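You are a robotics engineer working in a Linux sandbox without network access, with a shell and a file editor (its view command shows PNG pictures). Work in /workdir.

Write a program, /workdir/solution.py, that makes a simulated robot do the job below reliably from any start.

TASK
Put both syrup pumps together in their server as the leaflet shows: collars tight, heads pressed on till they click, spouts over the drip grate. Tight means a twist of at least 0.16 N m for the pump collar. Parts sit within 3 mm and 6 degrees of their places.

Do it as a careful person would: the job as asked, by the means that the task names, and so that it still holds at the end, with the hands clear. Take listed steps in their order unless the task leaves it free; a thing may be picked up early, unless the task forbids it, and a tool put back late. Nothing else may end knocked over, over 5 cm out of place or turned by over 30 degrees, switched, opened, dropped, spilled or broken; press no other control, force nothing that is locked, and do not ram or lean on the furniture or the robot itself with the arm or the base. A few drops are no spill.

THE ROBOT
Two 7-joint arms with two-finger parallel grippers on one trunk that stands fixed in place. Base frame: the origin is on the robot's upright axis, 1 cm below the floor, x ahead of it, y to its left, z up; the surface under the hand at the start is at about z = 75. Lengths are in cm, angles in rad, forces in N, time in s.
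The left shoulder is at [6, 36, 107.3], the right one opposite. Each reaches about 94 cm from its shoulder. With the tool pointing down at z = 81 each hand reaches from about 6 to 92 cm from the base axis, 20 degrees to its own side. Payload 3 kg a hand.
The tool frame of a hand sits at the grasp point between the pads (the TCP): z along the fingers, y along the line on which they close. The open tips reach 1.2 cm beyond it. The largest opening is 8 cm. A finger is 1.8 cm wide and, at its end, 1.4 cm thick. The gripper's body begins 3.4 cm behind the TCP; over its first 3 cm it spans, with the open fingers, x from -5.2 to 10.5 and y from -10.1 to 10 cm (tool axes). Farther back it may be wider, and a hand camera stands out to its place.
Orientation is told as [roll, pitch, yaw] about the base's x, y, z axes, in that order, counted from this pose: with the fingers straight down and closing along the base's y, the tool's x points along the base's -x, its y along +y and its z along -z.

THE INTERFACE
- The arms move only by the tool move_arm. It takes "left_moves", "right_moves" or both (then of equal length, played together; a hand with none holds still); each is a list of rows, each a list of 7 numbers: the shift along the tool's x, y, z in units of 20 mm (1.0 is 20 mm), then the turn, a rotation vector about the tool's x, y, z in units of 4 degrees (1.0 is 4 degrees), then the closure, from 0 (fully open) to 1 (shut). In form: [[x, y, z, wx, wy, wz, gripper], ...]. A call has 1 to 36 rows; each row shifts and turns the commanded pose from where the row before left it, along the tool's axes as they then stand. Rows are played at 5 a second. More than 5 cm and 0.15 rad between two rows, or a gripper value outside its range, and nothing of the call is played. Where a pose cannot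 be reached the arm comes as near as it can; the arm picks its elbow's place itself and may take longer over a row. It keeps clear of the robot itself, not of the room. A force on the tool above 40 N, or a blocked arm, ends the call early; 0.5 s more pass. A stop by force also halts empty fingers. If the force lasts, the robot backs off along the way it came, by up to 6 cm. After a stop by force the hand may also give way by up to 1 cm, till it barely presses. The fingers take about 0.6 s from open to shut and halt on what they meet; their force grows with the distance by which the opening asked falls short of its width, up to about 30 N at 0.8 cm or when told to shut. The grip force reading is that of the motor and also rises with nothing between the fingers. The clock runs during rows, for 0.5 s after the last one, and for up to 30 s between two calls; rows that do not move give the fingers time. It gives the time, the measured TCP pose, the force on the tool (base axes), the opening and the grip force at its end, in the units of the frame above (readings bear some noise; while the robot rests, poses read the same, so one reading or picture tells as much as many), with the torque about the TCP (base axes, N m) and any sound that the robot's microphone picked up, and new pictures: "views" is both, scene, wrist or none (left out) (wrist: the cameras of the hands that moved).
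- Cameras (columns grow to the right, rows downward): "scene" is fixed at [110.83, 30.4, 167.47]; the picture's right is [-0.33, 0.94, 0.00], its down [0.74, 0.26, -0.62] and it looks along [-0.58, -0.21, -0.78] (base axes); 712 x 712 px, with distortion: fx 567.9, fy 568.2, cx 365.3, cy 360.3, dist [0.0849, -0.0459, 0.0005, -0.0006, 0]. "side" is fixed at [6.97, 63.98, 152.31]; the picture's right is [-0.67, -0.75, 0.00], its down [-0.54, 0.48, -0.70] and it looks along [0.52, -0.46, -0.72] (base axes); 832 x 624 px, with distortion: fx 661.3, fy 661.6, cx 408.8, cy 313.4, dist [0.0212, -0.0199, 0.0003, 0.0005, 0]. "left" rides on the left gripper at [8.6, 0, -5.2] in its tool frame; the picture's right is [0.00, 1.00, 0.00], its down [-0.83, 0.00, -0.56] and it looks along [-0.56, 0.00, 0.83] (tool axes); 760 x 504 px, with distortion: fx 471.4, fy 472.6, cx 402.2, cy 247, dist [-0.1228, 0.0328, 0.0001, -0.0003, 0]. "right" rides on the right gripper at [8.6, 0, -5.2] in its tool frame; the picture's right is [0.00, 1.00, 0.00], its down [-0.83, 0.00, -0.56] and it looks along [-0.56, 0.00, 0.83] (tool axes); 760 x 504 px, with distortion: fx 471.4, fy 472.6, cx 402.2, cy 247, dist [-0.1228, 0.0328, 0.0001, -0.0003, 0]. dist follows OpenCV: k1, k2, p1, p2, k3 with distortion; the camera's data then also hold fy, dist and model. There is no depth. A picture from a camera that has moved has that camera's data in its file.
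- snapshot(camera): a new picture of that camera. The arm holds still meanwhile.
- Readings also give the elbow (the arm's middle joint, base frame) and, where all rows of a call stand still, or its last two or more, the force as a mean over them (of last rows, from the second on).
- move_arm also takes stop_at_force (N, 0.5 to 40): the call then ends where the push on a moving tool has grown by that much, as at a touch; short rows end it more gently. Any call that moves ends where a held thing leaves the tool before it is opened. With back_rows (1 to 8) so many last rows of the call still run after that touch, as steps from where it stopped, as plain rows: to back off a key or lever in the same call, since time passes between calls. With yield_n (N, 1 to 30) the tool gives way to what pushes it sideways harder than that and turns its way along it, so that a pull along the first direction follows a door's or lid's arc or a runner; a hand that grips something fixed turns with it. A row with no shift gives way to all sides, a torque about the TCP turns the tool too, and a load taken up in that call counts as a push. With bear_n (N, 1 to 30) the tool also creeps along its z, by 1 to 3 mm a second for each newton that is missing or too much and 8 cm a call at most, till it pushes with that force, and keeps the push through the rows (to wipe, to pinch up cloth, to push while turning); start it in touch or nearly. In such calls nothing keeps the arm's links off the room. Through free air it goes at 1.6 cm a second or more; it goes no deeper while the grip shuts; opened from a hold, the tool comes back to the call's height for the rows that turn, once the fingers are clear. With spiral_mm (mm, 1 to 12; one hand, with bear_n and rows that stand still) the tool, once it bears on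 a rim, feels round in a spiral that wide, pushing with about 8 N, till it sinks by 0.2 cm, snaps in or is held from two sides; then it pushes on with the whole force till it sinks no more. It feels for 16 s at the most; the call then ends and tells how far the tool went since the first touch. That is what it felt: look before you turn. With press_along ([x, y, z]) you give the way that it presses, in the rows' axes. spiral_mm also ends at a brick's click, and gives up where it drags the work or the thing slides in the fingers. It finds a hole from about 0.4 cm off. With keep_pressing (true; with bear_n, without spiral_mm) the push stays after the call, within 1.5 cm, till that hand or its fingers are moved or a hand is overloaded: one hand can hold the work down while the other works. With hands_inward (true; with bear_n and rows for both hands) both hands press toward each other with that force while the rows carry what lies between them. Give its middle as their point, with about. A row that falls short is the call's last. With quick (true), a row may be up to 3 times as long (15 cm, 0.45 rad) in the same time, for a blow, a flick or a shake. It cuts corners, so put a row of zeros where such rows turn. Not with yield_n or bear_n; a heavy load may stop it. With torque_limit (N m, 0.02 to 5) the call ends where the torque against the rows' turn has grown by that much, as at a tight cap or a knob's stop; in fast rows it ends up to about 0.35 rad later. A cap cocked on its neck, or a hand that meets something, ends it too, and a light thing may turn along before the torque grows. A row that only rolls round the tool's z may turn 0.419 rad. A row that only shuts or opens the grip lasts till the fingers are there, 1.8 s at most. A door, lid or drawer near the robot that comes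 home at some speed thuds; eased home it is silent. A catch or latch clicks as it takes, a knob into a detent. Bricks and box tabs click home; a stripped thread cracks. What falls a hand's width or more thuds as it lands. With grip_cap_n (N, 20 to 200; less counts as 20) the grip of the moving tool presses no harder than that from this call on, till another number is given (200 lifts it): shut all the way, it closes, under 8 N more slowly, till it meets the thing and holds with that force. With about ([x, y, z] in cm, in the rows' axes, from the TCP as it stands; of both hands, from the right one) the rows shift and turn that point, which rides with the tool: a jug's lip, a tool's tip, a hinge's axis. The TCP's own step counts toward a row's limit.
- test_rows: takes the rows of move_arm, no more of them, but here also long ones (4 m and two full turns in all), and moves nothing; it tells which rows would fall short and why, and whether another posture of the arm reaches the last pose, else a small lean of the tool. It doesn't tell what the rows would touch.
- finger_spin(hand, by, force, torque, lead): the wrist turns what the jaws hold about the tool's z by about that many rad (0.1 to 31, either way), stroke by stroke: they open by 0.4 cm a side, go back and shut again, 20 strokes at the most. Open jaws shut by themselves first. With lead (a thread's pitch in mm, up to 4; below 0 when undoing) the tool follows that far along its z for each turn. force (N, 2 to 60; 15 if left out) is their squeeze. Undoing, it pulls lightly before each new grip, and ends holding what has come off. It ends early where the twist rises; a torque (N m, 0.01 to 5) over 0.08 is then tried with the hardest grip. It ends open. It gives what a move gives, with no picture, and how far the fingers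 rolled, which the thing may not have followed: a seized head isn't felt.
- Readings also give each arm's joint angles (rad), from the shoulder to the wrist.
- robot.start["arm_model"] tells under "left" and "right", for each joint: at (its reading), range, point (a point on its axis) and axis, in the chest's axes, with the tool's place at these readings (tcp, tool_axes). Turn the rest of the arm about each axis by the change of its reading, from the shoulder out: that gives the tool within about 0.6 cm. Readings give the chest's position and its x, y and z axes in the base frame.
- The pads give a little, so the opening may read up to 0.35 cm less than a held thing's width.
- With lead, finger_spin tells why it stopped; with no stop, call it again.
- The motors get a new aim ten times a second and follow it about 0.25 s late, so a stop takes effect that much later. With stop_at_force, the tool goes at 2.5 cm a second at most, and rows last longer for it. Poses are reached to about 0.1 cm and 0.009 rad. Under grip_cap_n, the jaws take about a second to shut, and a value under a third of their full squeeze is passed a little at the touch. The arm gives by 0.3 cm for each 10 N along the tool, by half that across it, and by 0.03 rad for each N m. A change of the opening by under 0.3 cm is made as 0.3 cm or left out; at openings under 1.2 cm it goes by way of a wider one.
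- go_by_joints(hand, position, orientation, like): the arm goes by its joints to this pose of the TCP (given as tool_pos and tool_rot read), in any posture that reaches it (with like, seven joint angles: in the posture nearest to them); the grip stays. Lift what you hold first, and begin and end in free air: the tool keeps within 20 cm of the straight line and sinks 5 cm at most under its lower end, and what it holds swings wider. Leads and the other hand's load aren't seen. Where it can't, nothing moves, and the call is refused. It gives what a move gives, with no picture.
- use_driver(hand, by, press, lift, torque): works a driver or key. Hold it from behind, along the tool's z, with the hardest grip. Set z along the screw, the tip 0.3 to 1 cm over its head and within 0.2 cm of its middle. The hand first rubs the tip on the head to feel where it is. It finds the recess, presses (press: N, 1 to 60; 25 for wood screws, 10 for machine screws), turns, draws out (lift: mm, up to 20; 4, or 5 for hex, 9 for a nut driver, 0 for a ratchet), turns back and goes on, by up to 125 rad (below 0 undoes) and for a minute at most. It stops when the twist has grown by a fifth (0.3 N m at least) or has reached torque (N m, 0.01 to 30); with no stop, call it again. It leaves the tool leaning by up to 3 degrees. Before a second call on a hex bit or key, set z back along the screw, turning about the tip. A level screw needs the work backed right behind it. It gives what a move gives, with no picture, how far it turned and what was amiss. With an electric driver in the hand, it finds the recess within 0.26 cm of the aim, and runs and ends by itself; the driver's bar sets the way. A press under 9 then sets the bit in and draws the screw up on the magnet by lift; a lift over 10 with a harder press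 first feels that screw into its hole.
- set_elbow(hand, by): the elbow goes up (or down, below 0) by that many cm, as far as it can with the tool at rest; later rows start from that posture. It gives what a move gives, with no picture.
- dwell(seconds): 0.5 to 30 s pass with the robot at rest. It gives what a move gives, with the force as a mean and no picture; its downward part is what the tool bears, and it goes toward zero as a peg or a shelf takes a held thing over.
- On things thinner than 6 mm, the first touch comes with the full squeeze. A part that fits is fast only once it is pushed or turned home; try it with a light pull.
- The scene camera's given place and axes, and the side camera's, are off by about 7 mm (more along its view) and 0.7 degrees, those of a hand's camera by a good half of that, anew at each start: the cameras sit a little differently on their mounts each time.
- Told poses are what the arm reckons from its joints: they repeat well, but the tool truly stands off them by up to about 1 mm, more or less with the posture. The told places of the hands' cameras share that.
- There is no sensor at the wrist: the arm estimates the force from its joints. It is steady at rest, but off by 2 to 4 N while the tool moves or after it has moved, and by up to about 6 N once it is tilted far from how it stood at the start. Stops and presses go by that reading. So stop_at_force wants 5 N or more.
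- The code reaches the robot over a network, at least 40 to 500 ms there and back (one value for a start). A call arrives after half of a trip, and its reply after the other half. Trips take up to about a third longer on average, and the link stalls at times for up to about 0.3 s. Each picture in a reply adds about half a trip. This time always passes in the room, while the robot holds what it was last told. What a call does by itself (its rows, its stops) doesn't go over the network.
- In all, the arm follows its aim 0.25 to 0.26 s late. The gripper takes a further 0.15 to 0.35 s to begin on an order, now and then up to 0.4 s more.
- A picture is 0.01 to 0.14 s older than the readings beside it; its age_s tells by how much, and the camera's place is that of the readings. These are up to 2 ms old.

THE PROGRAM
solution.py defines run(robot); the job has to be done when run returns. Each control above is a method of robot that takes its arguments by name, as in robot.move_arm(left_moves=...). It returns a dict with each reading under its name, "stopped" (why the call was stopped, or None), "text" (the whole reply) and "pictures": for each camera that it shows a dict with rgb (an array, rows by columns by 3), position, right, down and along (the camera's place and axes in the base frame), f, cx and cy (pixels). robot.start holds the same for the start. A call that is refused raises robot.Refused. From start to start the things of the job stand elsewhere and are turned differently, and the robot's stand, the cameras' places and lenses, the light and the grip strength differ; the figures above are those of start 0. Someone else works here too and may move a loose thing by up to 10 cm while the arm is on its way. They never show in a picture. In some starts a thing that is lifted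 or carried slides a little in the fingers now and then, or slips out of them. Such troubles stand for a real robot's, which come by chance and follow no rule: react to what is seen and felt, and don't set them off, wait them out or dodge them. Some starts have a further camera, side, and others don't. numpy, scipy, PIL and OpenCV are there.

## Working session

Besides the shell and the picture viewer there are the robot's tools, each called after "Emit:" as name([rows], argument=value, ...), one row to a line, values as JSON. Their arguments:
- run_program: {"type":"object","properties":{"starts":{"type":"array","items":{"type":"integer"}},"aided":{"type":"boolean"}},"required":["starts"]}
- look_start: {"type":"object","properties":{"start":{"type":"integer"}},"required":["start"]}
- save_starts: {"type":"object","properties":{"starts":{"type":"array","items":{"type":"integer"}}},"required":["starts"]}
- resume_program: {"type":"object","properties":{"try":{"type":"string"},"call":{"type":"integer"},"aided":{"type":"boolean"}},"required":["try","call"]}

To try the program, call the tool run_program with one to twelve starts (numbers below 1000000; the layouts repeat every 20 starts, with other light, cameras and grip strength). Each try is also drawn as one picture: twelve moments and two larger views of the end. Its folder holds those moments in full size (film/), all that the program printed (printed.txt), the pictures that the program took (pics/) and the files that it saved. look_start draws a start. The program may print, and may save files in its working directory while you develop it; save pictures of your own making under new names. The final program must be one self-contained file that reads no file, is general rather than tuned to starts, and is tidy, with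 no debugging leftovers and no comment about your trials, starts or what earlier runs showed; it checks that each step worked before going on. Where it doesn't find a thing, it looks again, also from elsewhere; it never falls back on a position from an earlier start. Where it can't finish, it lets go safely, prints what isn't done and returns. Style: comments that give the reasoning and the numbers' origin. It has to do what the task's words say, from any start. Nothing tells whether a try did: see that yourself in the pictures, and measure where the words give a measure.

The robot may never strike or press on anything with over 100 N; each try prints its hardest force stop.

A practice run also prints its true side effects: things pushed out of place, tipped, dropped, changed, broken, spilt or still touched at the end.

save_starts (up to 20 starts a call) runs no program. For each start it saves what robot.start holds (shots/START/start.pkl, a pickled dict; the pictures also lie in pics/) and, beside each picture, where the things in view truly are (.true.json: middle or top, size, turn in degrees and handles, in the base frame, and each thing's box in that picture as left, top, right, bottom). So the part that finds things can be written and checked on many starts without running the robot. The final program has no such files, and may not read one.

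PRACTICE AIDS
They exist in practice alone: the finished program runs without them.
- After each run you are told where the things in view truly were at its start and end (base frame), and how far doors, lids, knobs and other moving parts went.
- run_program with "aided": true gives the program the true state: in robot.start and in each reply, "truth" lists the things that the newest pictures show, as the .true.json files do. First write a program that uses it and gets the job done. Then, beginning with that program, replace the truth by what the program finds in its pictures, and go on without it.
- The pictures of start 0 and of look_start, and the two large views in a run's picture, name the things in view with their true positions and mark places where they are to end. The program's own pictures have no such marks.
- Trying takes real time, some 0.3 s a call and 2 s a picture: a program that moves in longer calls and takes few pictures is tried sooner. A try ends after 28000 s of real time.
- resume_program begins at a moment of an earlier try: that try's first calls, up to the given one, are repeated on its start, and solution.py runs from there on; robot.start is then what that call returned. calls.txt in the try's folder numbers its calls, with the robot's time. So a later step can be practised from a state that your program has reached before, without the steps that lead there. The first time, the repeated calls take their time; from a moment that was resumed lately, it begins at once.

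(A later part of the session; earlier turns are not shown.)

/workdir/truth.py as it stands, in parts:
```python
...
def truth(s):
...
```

View /workdir/v/a.png

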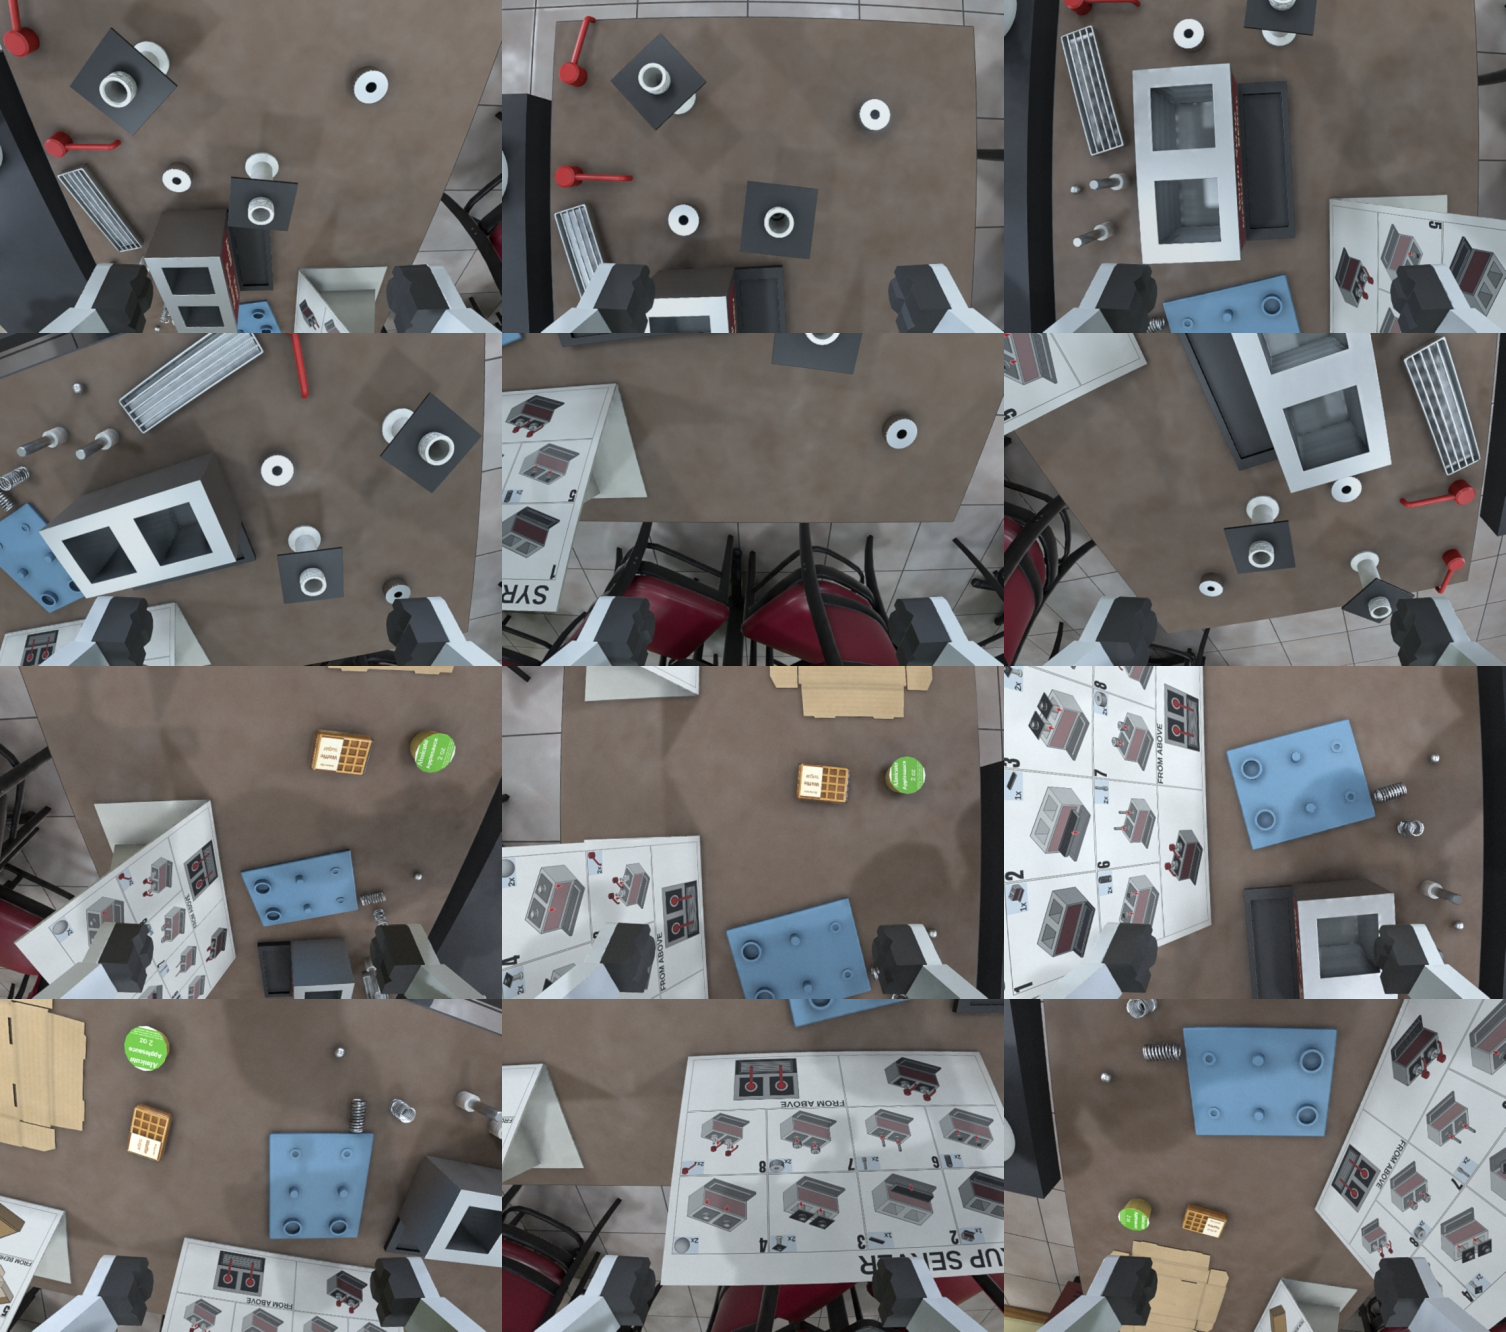

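```bash
cd /workdir && ls && ls src dev runs && cat src/a_head.py src/b_models.py
```

```text
cal0.pkl
camlib.py
dev
mont.py
pics
runs
shots
solution.py
src
start0
truth.py
v
dev:
base.py
e1.py
e2.py
e3.py
e4.py
e5.py
e6.py
e7.py
e8.py
gather.py

runs:
002_start0
003_start0
004_start0
005_start0
006_start0
007_start0
008_start0
009_start0
010_start0
010_start2

src:
a_head.py
b_models.py
d_space.py
e_arm.py
"""Puts both syrup pumps together in their server, in the order of the leaflet:
grate, barrels, balls, springs, plungers, collars, heads.

Every thing is a small model of boxes, cylinders and balls. The same models are
fitted to the hand cameras' pictures and drawn into a height map, against which
every grip and path is planned. Lengths are in cm, angles in rad, forces in N.
"""
import itertools
from dataclasses import dataclass
from functools import cached_property

import cv2
import numpy as np
from scipy import ndimage
from scipy.spatial.transform import Rotation


class Failed(Exception):
    """A step did not work; the text says what was seen or felt."""


# --------------------------------------------------------------------- poses

X, Y, Z = np.eye(3)
# The tool's axes at zero roll, pitch and yaw.
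FINGERS_DOWN = np.diag([-1.0, 1.0, -1.0, 1.0])


def shift(x=0.0, y=0.0, z=0.0):
    pose = np.eye(4)
    pose[:3, 3] = x, y, z
    return pose


def turn(vector):
    pose = np.eye(4)
    pose[:3, :3] = Rotation.from_rotvec(vector).as_matrix()
    return pose


def inverse(pose):
    return np.linalg.inv(pose)


def apply(pose, points):
    """Points moved by one pose, or by each of a stack of poses."""
    return points @ np.swapaxes(pose[..., :3, :3], -1, -2) + pose[..., None, :3, 3]


def rotation_vector(pose):
    return Rotation.from_matrix(pose[..., :3, :3]).as_rotvec()


def norm(vectors):
    return np.linalg.norm(vectors, axis=-1)


def unit(vectors):
    return vectors / (norm(vectors)[..., None] + 1e-12)


def wrap(angle, period=2 * np.pi):
    return (angle + period / 2) % period - period / 2


def tool_pose(position, yaw, lean=0.0):
    """A positive lean brings the wrist out along the yaw and the camera up."""
    return shift(*position) @ turn(Z * yaw) @ turn(Y * lean) @ FINGERS_DOWN


def raised(pose, height):
    return shift(z=height) @ pose


def straight(start, end, step, angle_step=0.13):
    """Evenly spaced poses after start, up to end."""
    move = end[:3, 3] - start[:3, 3]
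    spin = rotation_vector(inverse(start) @ end)
    count = int(np.ceil(max(norm(move) / step, norm(spin) / angle_step, 1)))
    return [shift(*move * f) @ start @ turn(spin * f) for f in np.arange(1, count + 1) / count]


def spaced(low, high, step):
    return np.linspace(low, high, int(np.ceil((high - low) / step - 1e-9)) + 1)


def lattice(*axes):
    return np.stack(np.meshgrid(*axes, indexing="ij"), -1)


def circle(count):
    angles = np.arange(count) * 2 * np.pi / count
    return np.c_[np.cos(angles), np.sin(angles), np.zeros(count)]


# -------------------------------------------------------------------- models

(TABLE, WHITE, BLACK, STEEL, MIRROR, HOLE, SHADE, RED, LABEL, BLUE, COIL, PAPER, PAD,
 FINGER) = range(14)


class Solid:
    """A convex body about the origin of its frame; faces across z have the material `cap`."""

    def __init__(self, frame, half, cap, side=None):
        self.frame, self.half = frame, np.array(half, float)
        self.cap, self.side = cap, cap if side is None else side
        self.corners = lattice(*[(-h, h) for h in self.half]).reshape(-1, 3)

    def slab(self, axis, origin, rays):
        slope = np.where(abs(rays[:, axis]) < 1e-9, 1e-9, rays[:, axis])
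        middle, half = -origin[..., axis] / slope, self.half[axis] / abs(slope)
        return middle - half, middle + half

    def round_span(self, origin, rays):
        a, b = (rays ** 2).sum(-1) + 1e-12, (rays * origin).sum(-1)
        square = b * b - a * ((origin ** 2).sum(-1) - self.half[0] ** 2)
        root = np.where(square > 0, np.sqrt(abs(square)), -np.inf)
        return (-b - root) / a, (-b + root) / a

    def hit(self, origin, rays):
        """How far along each ray the body begins (inf for a miss), and its material there."""
        side_in, side_out = self.side_span(origin, rays)
        cap_in, cap_out = self.slab(2, origin, rays)
        enter = np.maximum(side_in, cap_in)
        met = (enter < np.minimum(side_out, cap_out)) & (enter > 0)
        return np.where(met, enter, np.inf), np.where(cap_in > side_in, self.cap, self.side)


class Box(Solid):
    def side_span(self, origin, rays):
        (x_in, x_out), (y_in, y_out) = self.slab(0, origin, rays), self.slab(1, origin, rays)
        return np.maximum(x_in, y_in), np.minimum(x_out, y_out)

    def edges(self, eye, step):
        """Points on the lines that can show as edges, and their directions."""
        points, directions = [], []
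        for axis in range(3):
            count = int(2 * self.half[axis] / step)
            axes = [(-h, h) if h > 0.02 else (h,) for h in self.half]
            axes[axis] = (np.arange(count) - (count - 1) / 2) * step
            points.append(lattice(*axes).reshape(-1, 3))
            directions.append(np.tile(np.eye(3)[axis], (len(points[-1]), 1)))
        return np.vstack(points), np.vstack(directions)

    def skin(self, step):
        points = lattice(*[spaced(-h, h, step) for h in self.half]).reshape(-1, 3)
        return points[(abs(points) > self.half - 1e-6).any(1)]


class Cylinder(Solid):
    def side_span(self, origin, rays):
        return self.round_span(origin[..., :2], rays[:, :2])

    def rim(self, step):
        return circle(max(12, int(2 * np.pi * self.half[0] / step)))

    def edges(self, eye, step):
        radius, _, half = self.half
        rim = self.rim(step)
        ends = (-half, half) if half > 0.02 else (half,)
        points = [rim * radius + Z * end for end in ends]
        directions = [np.cross(Z, rim) for _ in ends]
        if norm(eye[:2]) > radius:
            count = int(2 * half / step)
            line = np.outer((np.arange(count) - (count - 1) / 2) * step, Z)
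            for sign in (-1, 1):
                angle = np.arctan2(eye[1], eye[0]) + sign * np.arccos(radius / norm(eye[:2]))
                points.append(line + radius * np.array([np.cos(angle), np.sin(angle), 0]))
                directions.append(np.tile(Z, (count, 1)))
        return np.vstack(points), np.vstack(directions)

    def skin(self, step):
        radius, _, half = self.half
        rim = self.rim(step) * radius
        return np.vstack([rim + Z * z for z in spaced(-half, half, step)]
                         + [rim[::2] / 2 + Z * z for z in (-half, half)])


class Ball(Solid):
    def side_span(self, origin, rays):
        return self.round_span(origin, rays)

    def edges(self, eye, step):
        across = unit(np.cross(eye, X + 0.1 * Y))
        rim = circle(16) @ [across, np.cross(unit(eye), across), unit(eye)]
        return rim * self.half[0], np.cross(unit(eye), rim)

    def skin(self, step):
        return unit(Box.skin(self, step)) * self.half[0]


def box(x, y, z, cap, side=None, frame=np.eye(4)):
    spans = np.array([x, y, z], float)
    return Box(frame @ shift(*spans.mean(1)), np.ptp(spans, axis=1) / 2, cap, side)


def cylinder(radius, low, high, cap, side=None, frame=np.eye(4)):
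    return Cylinder(frame @ shift(z=(low + high) / 2), (radius, radius, (high - low) / 2),
                    cap, side)


# All sizes are measured on the parts themselves. Each frame has its origin under the part
# as it stands upright. The server's front, and so the spouts, face its -y. Holes are drawn
# as thin dark patches. Steel that faces up mirrors the bright ceiling (STEEL), upright steel
# mirrors the table (MIRROR).
WELLS = ((-5.6, 3.7), (5.6, 3.7))
SERVER_TOP = 11.2
RECESS_Y, RECESS_FLOOR, TRAY_RIM = -5.9, 0.9, 1.6
SHAPES = {
    "server": [box((-11.8, 11.8), (-2.3, 9.7), (0, SERVER_TOP), STEEL, MIRROR),
               box((-11.8, 11.8), (-9.7, -2.3), (0, TRAY_RIM), BLACK),
               box((-11.0, 11.0), (-2.32, -2.3), (2.7, 10.3), LABEL)]
    + [box((x - 3.8, x + 3.8), (y - 3.8, y + 3.8), (SERVER_TOP, SERVER_TOP + 0.01), HOLE)
       for x, y in WELLS],
    "grate": [box((-10, 10), (-2.8, 2.8), (0, 1.8), STEEL, MIRROR)],
    "barrel": [cylinder(2.7, 0, 0.4, WHITE), cylinder(1.7, 0.4, 11.6, WHITE),
               box((-3.65, 3.65), (-3.65, 3.65), (8.7, 9.45), BLACK),
               box((-4.4, 4.4), (-4.4, 4.4), (9.45, 9.8), BLACK),
               cylinder(1.25, 11.6, 11.61, SHADE)],
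    "ball": [Ball(shift(z=0.8), (0.8, 0.8, 0.8), COIL)],
    "spring": [cylinder(1.12, 0, 4.5, COIL)],
    "plunger": [cylinder(1.2, 0, 2.8, WHITE), cylinder(0.7, 2.8, 8.65, MIRROR),
                cylinder(0.6, 8.65, 8.8, STEEL)],
    "collar": [cylinder(2.3, 0, 2.2, STEEL, MIRROR), cylinder(0.75, 2.2, 2.21, HOLE),
               cylinder(1.8, -0.01, 0, MIRROR)],
    "head": [cylinder(1.7, 0, 2.8, RED),
             cylinder(0.46, 1.5, 9.6, RED, frame=shift(z=1.8) @ turn(X * np.pi / 2)),
             cylinder(0.45, 0, 1.8, RED, frame=shift(y=-9.55))],
    "board": [box((-8, 8), (-10, 10), (0, 0.8), BLUE)]
    + [cylinder(radius, 0.8, top, BLUE, frame=shift(x, y)) for x in (-4, 4)
       for y, radius, top in ((6.8, 1.65, 1.6), (-0.2, 0.75, 2.0), (-6.8, 0.9, 1.1))],
    "leaflet": [box((-21, 21), (0, 30.5), (-0.03, 0), PAPER,
                    frame=shift(y=-9.6, z=0.1) @ turn(X * np.pi / 3)),
                box((-21, 21), (-9.5, 9.65), (0, 0.03), PAPER)],
}

# The hand in the tool's frame, measured on pictures of one hand taken by the other: body,
# the block on its back, camera, camera strut, wrist.
PALM = 3.45
FINGER_TIP = 1.2
HAND = [box((-2.0, 2.0), (-10.2, 10.2), (-6.0, -PALM), WHITE),
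        box((-2.7, 2.7), (-10.4, 10.4), (-15.0, -6.0), WHITE),
        box((-5.2, -2.0), (-1.6, 1.6), (-8.2, -4.5), BLACK),
        box((-1.35, 1.35), (-1.35, 1.35), (-2.6, 0), BLACK,
            frame=shift(8.65, 0, -5.3) @ turn(Y * -0.596)),
        box((2.7, 8.5), (-0.5, 0.5), (-9.8, -7.2), BLACK),
        cylinder(4.6, -29.0, -11.0, WHITE)]
# The camera's frame (picture right, picture down, view) in the tool's frame, as told.
CAMERA = shift(8.65, 0, -5.2) @ turn(Y * -0.596) @ turn(Z * np.pi / 2)


def fingers(gap):
    """Pad, finger end and knuckle on either side of this opening."""
    frames = [turn(Z * angle) @ shift(y=gap / 2) for angle in (0, np.pi)]
    return [solid for frame in frames for solid in (
        box((-0.9, 0.9), (0, 0.95), (-0.8, FINGER_TIP), PAD, frame=frame),
        box((-0.9, 0.9), (0.95, 1.45), (-0.8, FINGER_TIP), FINGER, frame=frame),
        box((-1.05, 1.05), (0.9, 2.7), (-PALM, -0.8), FINGER, frame=frame))]


@dataclass(eq=False)
class Thing:
    kind: str
    pose: np.ndarray
    solids: list = None
    fitted: bool = False  # True once a part sits in the server

    def __post_init__(self):
        self.solids = self.solids or SHAPES[self.kind]

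    @property
    def position(self):
        return self.pose[:3, 3]

    @cached_property
    def bounds(self):
        corners = np.vstack([apply(s.frame, s.corners) for s in self.solids])
        return np.array([corners.min(0), corners.max(0)])

    @property
    def middle(self):
        return apply(self.pose, self.bounds).mean(0)

    @cached_property
    def radius(self):
        return norm(np.ptp(self.bounds, axis=0)) / 2


def skin(solids, step):
    return np.vstack([apply(solid.frame, solid.skin(step)) for solid in solids])


def cast(things, origin, rays):
    """For each unit ray: distance, material and index of the first thing that it meets."""
    depth = np.full(len(rays), np.inf)
    material, owner = np.full(len(rays), TABLE), np.full(len(rays), -1)
    origin = np.broadcast_to(origin, rays.shape)
    for index, thing in enumerate(things):
        offset = thing.middle - origin
        miss = np.einsum("ij,ij->i", offset, offset) - np.einsum("ij,ij->i", offset, rays) ** 2
        close = np.flatnonzero(miss < thing.radius ** 2)
        if len(close) == 0:
            continue
        starts, ways = origin[close], rays[close]
        for solid in thing.solids:
            frame = thing.pose @ solid.frame
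            axes = frame[:3, :3]
            distance, face = solid.hit((starts - frame[:3, 3]) @ axes, ways @ axes)
            nearer = distance < depth[close]
            won = close[nearer]
            depth[won], material[won], owner[won] = distance[nearer], face[nearer], index
    return depth, material, owner
```

```bash
cd /workdir && cat src/d_space.py src/e_arm.py dev/gather.py
```

```text
# ---------------------------------------------------------------- free space

class HeightMap:
    """The tops of the known things. What lies above it can also be reached from straight above."""

    CELL = 0.2
    CORNER = np.array([-10.0, -100.0])
    CELLS = (700, 1000)

    def __init__(self, things, table):
        self.table = table
        self.tops = np.full(self.CELLS, -np.inf, np.float32)
        self.grown = {}
        for thing in things:
            outline = apply(thing.pose, lattice(*thing.bounds.T).reshape(-1, 3))
            (i0, j0), (i1, j1) = self.cell(outline.min(0)), self.cell(outline.max(0))
            cells = lattice(np.arange(i0, i1 + 1), np.arange(j0, j1 + 1)).reshape(-1, 2)
            sky = np.c_[self.CORNER + cells * self.CELL, np.full(len(cells), 200.0)]
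            depth = cast([thing], sky, np.tile(-Z, (len(cells), 1)))[0]
            self.tops[tuple(cells.T)] = np.maximum(self.tops[tuple(cells.T)], 200 - depth)

    def cell(self, points):
        index = np.rint((points[..., :2] - self.CORNER) / self.CELL).astype(int)
        return tuple(np.clip(index[..., k], 0, self.CELLS[k] - 1) for k in (0, 1))

    def height(self, points, margin=0.0):
        """The highest top within `margin` of each point; -inf over the bare table."""
        if margin not in self.grown:
            size = 2 * round(margin / self.CELL) + 1
            disc = cv2.getStructuringElement(cv2.MORPH_ELLIPSE, (size, size))
            self.grown[margin] = cv2.dilate(self.tops, disc)
        return self.grown[margin][self.cell(points)]

    def lift_needed(self, clouds, margin):
        """How far each cloud of points has to rise to keep `margin` from every thing."""
        return (self.height(clouds, margin) + margin - clouds[..., 2]).max(-1)

    def clearance(self, clouds):
        """The room that each cloud has, in steps up to 2.4 cm; -1 where it meets something."""
        room = np.full(len(clouds), -1.0)
        alive = np.flatnonzero(clouds[..., 2].min(-1) > self.table + 0.1)
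        for margin in (0.0, 0.2, 0.4, 0.8, 1.4, 2.4):
            alive = alive[self.lift_needed(clouds[alive], margin) <= 0]
            room[alive] = margin
        return room


# ---------------------------------------------------------------------- arms

class Chain:
    """An arm's joints, from the robot's own arm model."""

    def __init__(self, start, hand):
        model = start["arm_model"][hand]
        chest = shift(*start["chest position"])
        chest[:3, :3] = np.transpose(start["chest axes"])
        self.at, self.range = np.array(model["at"]), np.array(model["range"])
        self.points = apply(chest, np.array(model["point"]))
        self.axes = unit(np.array(model["axis"]) @ chest[:3, :3].T)
        tool = shift(*model["tcp"])
        tool[:3, :3] = np.transpose(model["tool_axes"])
        self.tool = chest @ tool
        self.shoulder = self.points[0]
        # The two arms are mirror images: their joints count the other way round.
        self.sense = np.sign(self.axes[0, 2])

    def forward(self, joints):
        """Tool poses, and each joint's point and axis, for a stack of postures."""
        frame = np.tile(np.eye(4), (len(joints), 1, 1))
        link, points, axes = frame.copy(), [], []
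        for point, axis, angle in zip(self.points, self.axes, (joints - self.at).T):
            points.append(frame[:, :3, :3] @ point + frame[:, :3, 3])
            axes.append(frame[:, :3, :3] @ axis)
            link[:, :3, :3] = Rotation.from_rotvec(np.outer(angle, axis)).as_matrix()
            link[:, :3, 3] = point - link[:, :3, :3] @ point
            frame = frame @ link
        return frame @ self.tool, np.stack(points, 1), np.stack(axes, 1)

    def polar(self, poses):
        """Radius and bearing from the shoulder, height, swing (2) and twist of each pose.

        The twist is counted on the branch that the last joint can take, so that a straight
        line in these figures never winds that joint through its stop.
        """
        offset = poses[:, :3, 3] - self.shoulder
        bearing = np.arctan2(offset[:, 1], offset[:, 0])
        along = poses[:, :3, 2]
        swing = unit(np.cross(-Z, along)) * np.arccos(np.clip(-along[:, 2:], -1, 1))
        heading = Rotation.from_rotvec(-swing).apply(-poses[:, :3, 0])
        centre = bearing - self.sense * self.range[6].mean()
        twist = centre + wrap(np.arctan2(heading[:, 1], heading[:, 0]) - centre)
        return np.c_[norm(offset[:, :2]), bearing, poses[:, 2, 3], swing[:, :2], twist]

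    def from_polar(self, figures):
        radius, bearing, height, swing_x, swing_y, twist = figures.T
        poses = np.tile(np.eye(4), (len(figures), 1, 1))
        poses[:, :3, :3] = (Rotation.from_rotvec(np.c_[swing_x, swing_y, 0 * twist])
                            * Rotation.from_rotvec(np.outer(twist, Z))).as_matrix()
        poses[:, :3, 3] = np.c_[self.shoulder[0] + radius * np.cos(bearing),
                                self.shoulder[1] + radius * np.sin(bearing), height]
        return poses @ FINGERS_DOWN

    def solve(self, poses):
        """Elbow-up postures for the poses, and the angle each keeps from its nearest limit."""
        goal = self.polar(poses)
        joints = np.tile([0, 0.1, 0, 2.0, 0, 1.04, 0], (len(poses), 1))
        joints[:, 0] = self.sense * goal[:, 1]
        joints[:, 6] = self.sense * (goal[:, 1] - goal[:, 5])
        begin = self.polar(self.forward(joints)[0])
        begin[:, 5] = goal[:, 5]
        for share in (0.2, 0.4, 0.6, 0.8, 1, 1, 1, 1):
            aim = self.from_polar(begin + share * (goal - begin))
            tool, points, axes = self.forward(joints)
            # Lengths are taken in units of 30 cm, so that they weigh like angles.
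            error = np.c_[(aim - tool)[:, :3, 3] / 30, rotation_vector(aim @ inverse(tool))]
            rates = np.concatenate([np.cross(axes, tool[:, None, :3, 3] - points) / 30, axes], 2)
            rates[:, 2] = 0  # the upper arm's roll stays at zero: the elbow points up
            normal = rates @ rates.transpose(0, 2, 1) + 1e-3 * np.eye(7)
            joints += np.linalg.solve(normal, rates @ error[..., None])[..., 0].clip(-0.6, 0.6)
        slack = np.minimum(joints - self.range[:, 0], self.range[:, 1] - joints).min(1)
        # The arm is straight at an elbow reading of 0.47, and the wrist at a reading of 0.
        slack = np.minimum(slack, np.minimum(joints[:, 3] - 0.55, joints[:, 5] - 0.05))
        return joints, np.where(norm(error) < 0.01, slack, -1.0)

    def forearm(self, joints):
        """Points on the underside of wrist joint and forearm, whose plate bulges to one side."""
        _, points, axes = self.forward(joints)
        wrist, back = points[:, 5], unit(points[:, 3] - points[:, 5])
        bulge = axes[:, 5] * self.sense * 7.0
        centres = np.stack([wrist, wrist + bulge, wrist + back * 9, wrist + back * 9 + bulge,
                            wrist + back * 18], 1)
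        shell = Ball(np.eye(4), (6.5,) * 3, WHITE).skin(3.3)
        return (centres[:, :, None] + shell[shell[:, 2] <= 0]).reshape(len(joints), -1, 3)


class Arm:
    """One arm: its readings, the pose it was last told, and what it holds."""

    def __init__(self, robot, hand, readings):
        self.robot, self.hand, self.readings = robot, hand, readings
        self.side = 1 if hand == "left" else -1
        self.chain = Chain(readings, hand)
        self.aim = self.pose
        self.opening = min(self.gap, 8.0)
        self.load = None  # the held part, with its pose in the tool's frame

    def reading(self, name):
        return np.array(self.readings[f"{self.hand}_{name}"], float)

    @property
    def pose(self):
        spin = Rotation.from_euler("xyz", self.reading("tool_rot")).as_rotvec()
        return shift(*self.reading("tool_pos")) @ turn(spin) @ FINGERS_DOWN

    @property
    def gap(self):
        return float(self.reading("finger_gap"))

    def rows(self, poses):
        steps = inverse(np.array([self.aim, *poses[:-1]])) @ np.array(poses)
        return np.c_[steps[:, :3, 3] / 2, np.degrees(rotation_vector(steps)) / 4,
                     np.full(len(steps), 1 - self.opening / 8)].tolist()

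    def play(self, poses, **options):
        """Runs through the poses; returns why the robot stopped early, or None."""
        for first in range(0, len(poses), 36):
            chunk = poses[first:first + 36]
            reply = self.robot.move_arm(**{f"{self.hand}_moves": self.rows(chunk)}, **options)
            self.readings.update(reply)
            off = inverse(chunk[-1]) @ self.pose
            if reply["stopped"] or norm(off[:3, 3]) > 1.2 or norm(rotation_vector(off)) > 0.04:
                self.aim = self.pose
                return reply["stopped"] or "the arm fell short"
            self.aim = chunk[-1]
        return None

    def body(self, poses, gap, with_load=False, step=0.9):
        points = [skin(HAND[:-1], step), skin(HAND[-1:], 2 * step), skin(fingers(gap), step / 2)]
        if with_load and self.load:
            points.append(apply(self.load.pose, skin(self.load.solids, step)))
        return apply(poses, np.vstack(points))

    def route(self, start, goal, space):
        """Poses from start to goal: up no higher and no sooner than needed, over and down."""
        ends = self.chain.polar(np.array([start, goal]))
        change = ends[1] - ends[0]
        length = np.hypot(change[0], change[1] * ends[:, 0].max())
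        count = int(max(length / 3, (norm(change[3:5]) + abs(change[5])) / 0.125)) + 2
        poses = self.chain.from_polar(np.linspace(*ends, count))
        clouds = self.body(poses, max(self.gap, self.opening), True, 1.8)
        lift = np.maximum(space.lift_needed(clouds, 2.4), space.table + 4.5 - clouds[..., 2].min(1))
        need = ndimage.maximum_filter1d(poses[:, 2, 3] + lift, 3)
        need = np.minimum(np.maximum.accumulate(need), np.maximum.accumulate(need[::-1])[::-1])
        poses[:, 2, 3] = np.maximum(need, poses[:, 2, 3])
        corners = [start, *poses, goal]
        return [pose for a, b in zip(corners, corners[1:]) if not np.allclose(a, b, atol=1e-3)
                for pose in straight(a, b, 3.5)] + [goal]


import pickle,json,time
def from_truth(t):
    k={'syrup server':'server','drip grate':'grate','valve ball':'ball','drying board':'board','syrup pump leaflet':'leaflet'}.get(t['name'],t['name'].replace('pump ',''))
    if k not in SHAPES: return None
    P=shift(t['centre'][0],t['centre'][1],t['foot_top_z'][0])@turn(Z*np.radians(t['yaw']))
    if k=='head': P=P@shift(y=4.2,z=.1)
    if k=='ball': P=shift(*t['centre'])@shift(z=-.8)
    return Thing(k,P)
def looking(target,dist,yaw,lean):
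    T=tool_pose((0,0,0),yaw,lean); C=T@CAMERA
    return shift(*(np.array(target)-C[:3,3]-C[:3,2]*dist))@T
def run(robot):
    R=dict(robot.start); arms=[Arm(robot,h,R) for h in('left','right')]; seen={}; data=[]; log=[]
    def note(r):
        for t in r.get('truth') or []:
            for k in [k for k in seen if k[0]==t['name'] and norm(np.array(k[1])-t['centre'])<1]: del seen[k]
            seen[t['name'],tuple(t['centre'])]=t
    note(R)
    def snap(a,tag):
        r=robot.snapshot(camera=a.hand); note(r); p=dict(r['pictures'][a.hand]); p['rgb']=cv2.imencode('.png',p['rgb'])[1]
        data.append(dict(pic=p,truth=r.get('truth'),hand=a.hand,tool=a.pose,gap=a.gap,tag=tag,aim=a.aim,q=a.reading('joint angles')))
    def go(a,T,space):
        s=a.play(a.route(a.aim,T,space))
        if s: print('STOP',a.hand,s,T[:3,3],a.pose[:3,3],a.chain.solve(T[None]),a.reading('joint angles'))
    space=HeightMap([Thing('x',np.eye(4),[box((20,125),(-95,95),(70,102),WHITE)])],75)
    park=lambda a:tool_pose((22,72*a.side,112),0.4*a.side)
    for a in arms: go(a,park(a),space)
    for a in arms:
        s=a.side
        for eye,yaw,lean in (((58,60,116),-1.57,0),((56,38,122),-1.57,.596),((56,10,122),-1.57,.596),((28,32,118),-.25,.15),((55,26,118),0,0),((48,2,116),1.3,0)):
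            go(a,looking((eye[0],eye[1]*s,eye[2]),0,yaw*s,lean),space); snap(a,'survey')
        go(a,park(a),space)
    things=[x for x in map(from_truth,seen.values()) if x]; table=min(t.position[2] for t in things if t.kind=='server')
    print(len(things),table); space=HeightMap(things,table); rng=np.random.default_rng(0)
    for a in arms:
        for t in sorted(things,key=lambda t:t.position[0]):
            if t.kind in('leaflet','board'): continue
            if t.kind!='server' and (t.kind in('ball','spring','plunger'))!=(a.hand=='right'): continue
            tgt=t.position+Z*t.bounds[1,2]*(.8 if t.kind in('barrel','server') else .5)
            yaws=np.arange(24)*np.pi/12; d={'server':30,'grate':24,'barrel':20,'plunger':20}.get(t.kind,17)
            P=np.array([looking(tgt,d+e,y,0) for e in(0,5,10) for y in yaws]); q,slack=a.chain.solve(P)
            room=space.clearance(np.concatenate([a.body(P,8),a.chain.forearm(q)],1)); ok=(slack>.2)&(room>=1.4)&(a.chain.solve(raised(P,10))[1]>.1)
            if not ok.any(): print('none',t.kind); continue
            tw=a.chain.polar(P)[:,5]; cur=a.chain.polar(a.aim[None])[0,5]; ex=np.repeat([0,1.,2],24)
            i=np.argmin(np.where(ok,abs(tw-cur)+ex,99)); j=np.argmin(np.where(ok,abs(abs(tw-tw[i])-1.5)*2+ex+.1*abs(tw+.8*a.side),99))
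            for k in(i,j): go(a,P[k],space); snap(a,(t.kind,t.position.tolist()))
        go(a,park(a),space)
    pickle.dump(dict(data=data,truth=list(seen.values()),start={k:v for k,v in robot.start.items() if k!='pictures'}),open('data.pkl','wb'))
```

```bash
cd /workdir && cat truth.py && cat camlib.py | head -80 && python3 -c "
from truth import truth
import numpy as np, collections
D=collections.defaultdict(list)
for s in range(20):
    for t in truth(s): D[t['name']].append(t['centre']+[t['yaw']])
for k,v in D.items():
    v=np.array(v); print(k,len(v),v.min(0).round(1),v.max(0).round(1))
print(truth(0)[0])
"
```

```text
import json,glob
def truth(s):
    seen={}
    for c in ['scene','side','left','right']:
        try: d=json.load(open(f'/workdir/shots/{s}/pics/000_{c}.true.json'))
        except FileNotFoundError: continue
        for t in d['things']:
            seen[(t['name'],tuple(t['centre']))]=t
    return sorted(seen.values(),key=lambda t:t['name'])
import numpy as np,cv2,pickle,glob
from scipy.spatial.transform import Rotation as Rot
from scipy.optimize import least_squares
R0=np.diag([-1.,1.,-1.])
class Cam:
    def __init__(s,pic,corr=np.zeros(6)):
        s.pic=pic; s.rgb=pic['rgb']; s.K=np.array([[pic['f'],0,pic['cx']],[0,pic['fy'],pic['cy']],[0,0,1]]); s.D=np.array(pic['dist'],float)
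        R=np.array([pic['right'],pic['down'],pic['along']]).T; U,_,V=np.linalg.svd(R); s.R0=U@V; s.p0=np.array(pic['position']); s.set(corr)
    def set(s,c):
        s.p=s.p0+s.R0@c[:3]; s.R=s.R0@Rot.from_rotvec(c[3:6]).as_matrix(); return s
    def proj(s,P):
        c=(np.asarray(P,float)-s.p)@s.R; x=c[...,0]/c[...,2]; y=c[...,1]/c[...,2]; r=x*x+y*y; k1,k2,p1,p2,k3=s.D
        g=1+r*(k1+r*(k2+r*k3))
        return np.stack([s.K[0,0]*(x*g+2*p1*x*y+p2*(r+2*x*x))+s.K[0,2],s.K[1,1]*(y*g+p1*(r+2*y*y)+2*p2*x*y)+s.K[1,2]],-1)
    def crays(s,uv):
        n=cv2.undistortPointsIter(np.asarray(uv,float).reshape(-1,1,2),s.K,s.D,None,None,(3,50,1e-10)).reshape(-1,2)
        d=np.c_[n,np.ones(len(n))]; return d/np.linalg.norm(d,axis=1)[:,None]
    def rays(s,uv): return s.crays(uv)@s.R.T
    def onz(s,uv,z):
        d=s.rays(uv); return s.p+d*((z-s.p[2])/d[:,2])[:,None]
    def ortho(s,o,ex,ey,w,h,ppc,grid=True):
        a,b=np.meshgrid(np.arange(w[0]*ppc,w[1]*ppc)/ppc,np.arange(h[1]*ppc,h[0]*ppc,-1)/ppc)
        uv=s.proj(np.array(o)+a[...,None]*np.array(ex)+b[...,None]*np.array(ey)).astype(np.float32)
        im=cv2.remap(s.rgb[:,:,::-1].copy(),uv[...,0],uv[...,1],cv2.INTER_CUBIC)
        if grid:
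            g=im.copy()
            for x in range(int(np.ceil(w[0])),int(w[1])+1):
                u=int(round((x-w[0])*ppc)); cv2.line(g,(u,0),(u,9999),(0,255,0),1); cv2.putText(im,str(x),(u+2,12),0,.4,(0,255,255),1)
            for y in range(int(np.ceil(h[0])),int(h[1])+1):
                v=int(round((h[1]-y)*ppc)); cv2.line(g,(0,v),(9999,v),(0,255,0),1); cv2.putText(im,str(y),(2,v-2),0,.4,(0,255,255),1)
            im=cv2.addWeighted(im,.75,g,.25,0)
        return im
def ld(f): return pickle.load(open(f,'rb'))
def toolpose(read,h): return np.array(read[h+'_tool_pos']),Rot.from_euler('xyz',read[h+'_tool_rot']).as_matrix()@R0
def siftcal(cams):
    sift=cv2.SIFT_create(contrastThreshold=0.02); F=[]
    for c in cams:
        m=np.full(c.rgb.shape[:2],255,np.uint8); m[360:,:260]=0; m[360:,540:]=0
        k,d=sift.detectAndCompute(cv2.cvtColor(c.rgb,cv2.COLOR_RGB2GRAY),m); F.append((c.crays([np.array(x.pt)-0.25 for x in k]),d))
    M=[]
    def err(i,j,a,b):
        A=a@cams[i].R.T;B=b@cams[j].R.T;t=cams[j].p-cams[i].p;t/=np.linalg.norm(t)
        n=np.cross(t,A);m=np.cross(t,B); return 470*np.sum(n*B,1)/np.sqrt((n**2).sum(1)+(m**2).sum(1))
    for i in range(len(cams)):
        for j in range(i):
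            ms=[m for m,n in cv2.BFMatcher().knnMatch(F[i][1],F[j][1],k=2) if m.distance<.75*n.distance]
            if not ms: continue
            a=F[i][0][[m.queryIdx for m in ms]];b=F[j][0][[m.trainIdx for m in ms]]
            ok=abs(err(i,j,a,b))<15
            if ok.sum()>3: M.append((i,j,a[ok][:60],b[ok][:60]))
    def res(c):
        for k in cams:k.set(c)
        return np.concatenate([err(*m) for m in M]+[c[:3]/.4,c[3:]/.007])
    c=np.zeros(6)
    for fs in (3,1,.4): c=least_squares(res,c,loss='cauchy',f_scale=fs,x_scale=[1,1,1,.02,.02,.02]).x
    r=res(c); print('matches',len(r),'med',np.median(abs(r)),c[:3].round(3),np.degrees(c[3:]).round(3)); return c
drip grate 20 [  27.4  -12.2   74.  -101. ] [52.4 21.3 75.8 93. ]
drying board 19 [  46.5  -34.7   74.1 -101. ] [ 65.9 -12.4  75.9 -75. ]
pump barrel 40 [  34.1    8.7   78.9 -179. ] [ 85.5  56.5  80.7 175. ]
pump collar 40 [  29.7   -0.9   74.2 -177. ] [ 89.1  51.8  76.  166. ]
pump head 40 [  26.1   12.4   74.5 -179. ] [ 75.4  55.9  76.3 170. ]
pump plunger 40 [  28.2  -43.5   74.7 -179. ] [ 78.7  12.3  80.1 174. ]
pump spring 40 [  29.   -45.    75.1 -172. ] [ 77.3   1.4  78.  180. ]
syrup pump leaflet 15 [ 75.5 -39.4  86.5 -98. ] [ 92.7  -0.3  88.2 -81. ]
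syrup server 20 [  46.6   -6.7   78.7 -168. ] [ 80.5  25.4  80.5 177. ]
valve ball 40 [  25.4  -50.3   73.9 -167. ] [ 74.5   5.9  76.3 172. ]
wrapped waffle 1 [ 59.6 -42.5  75.7  -6. ] [ 59.6 -42.5  75.7  -6. ]
{'name': 'drip grate', 'centre': [38.2, 4.5, 75.8], 'size': [20.0, 5.6, 1.8], 'yaw': -94.0, 'tilt': 0, 'foot_top_z': [74.9, 76.7]}
```

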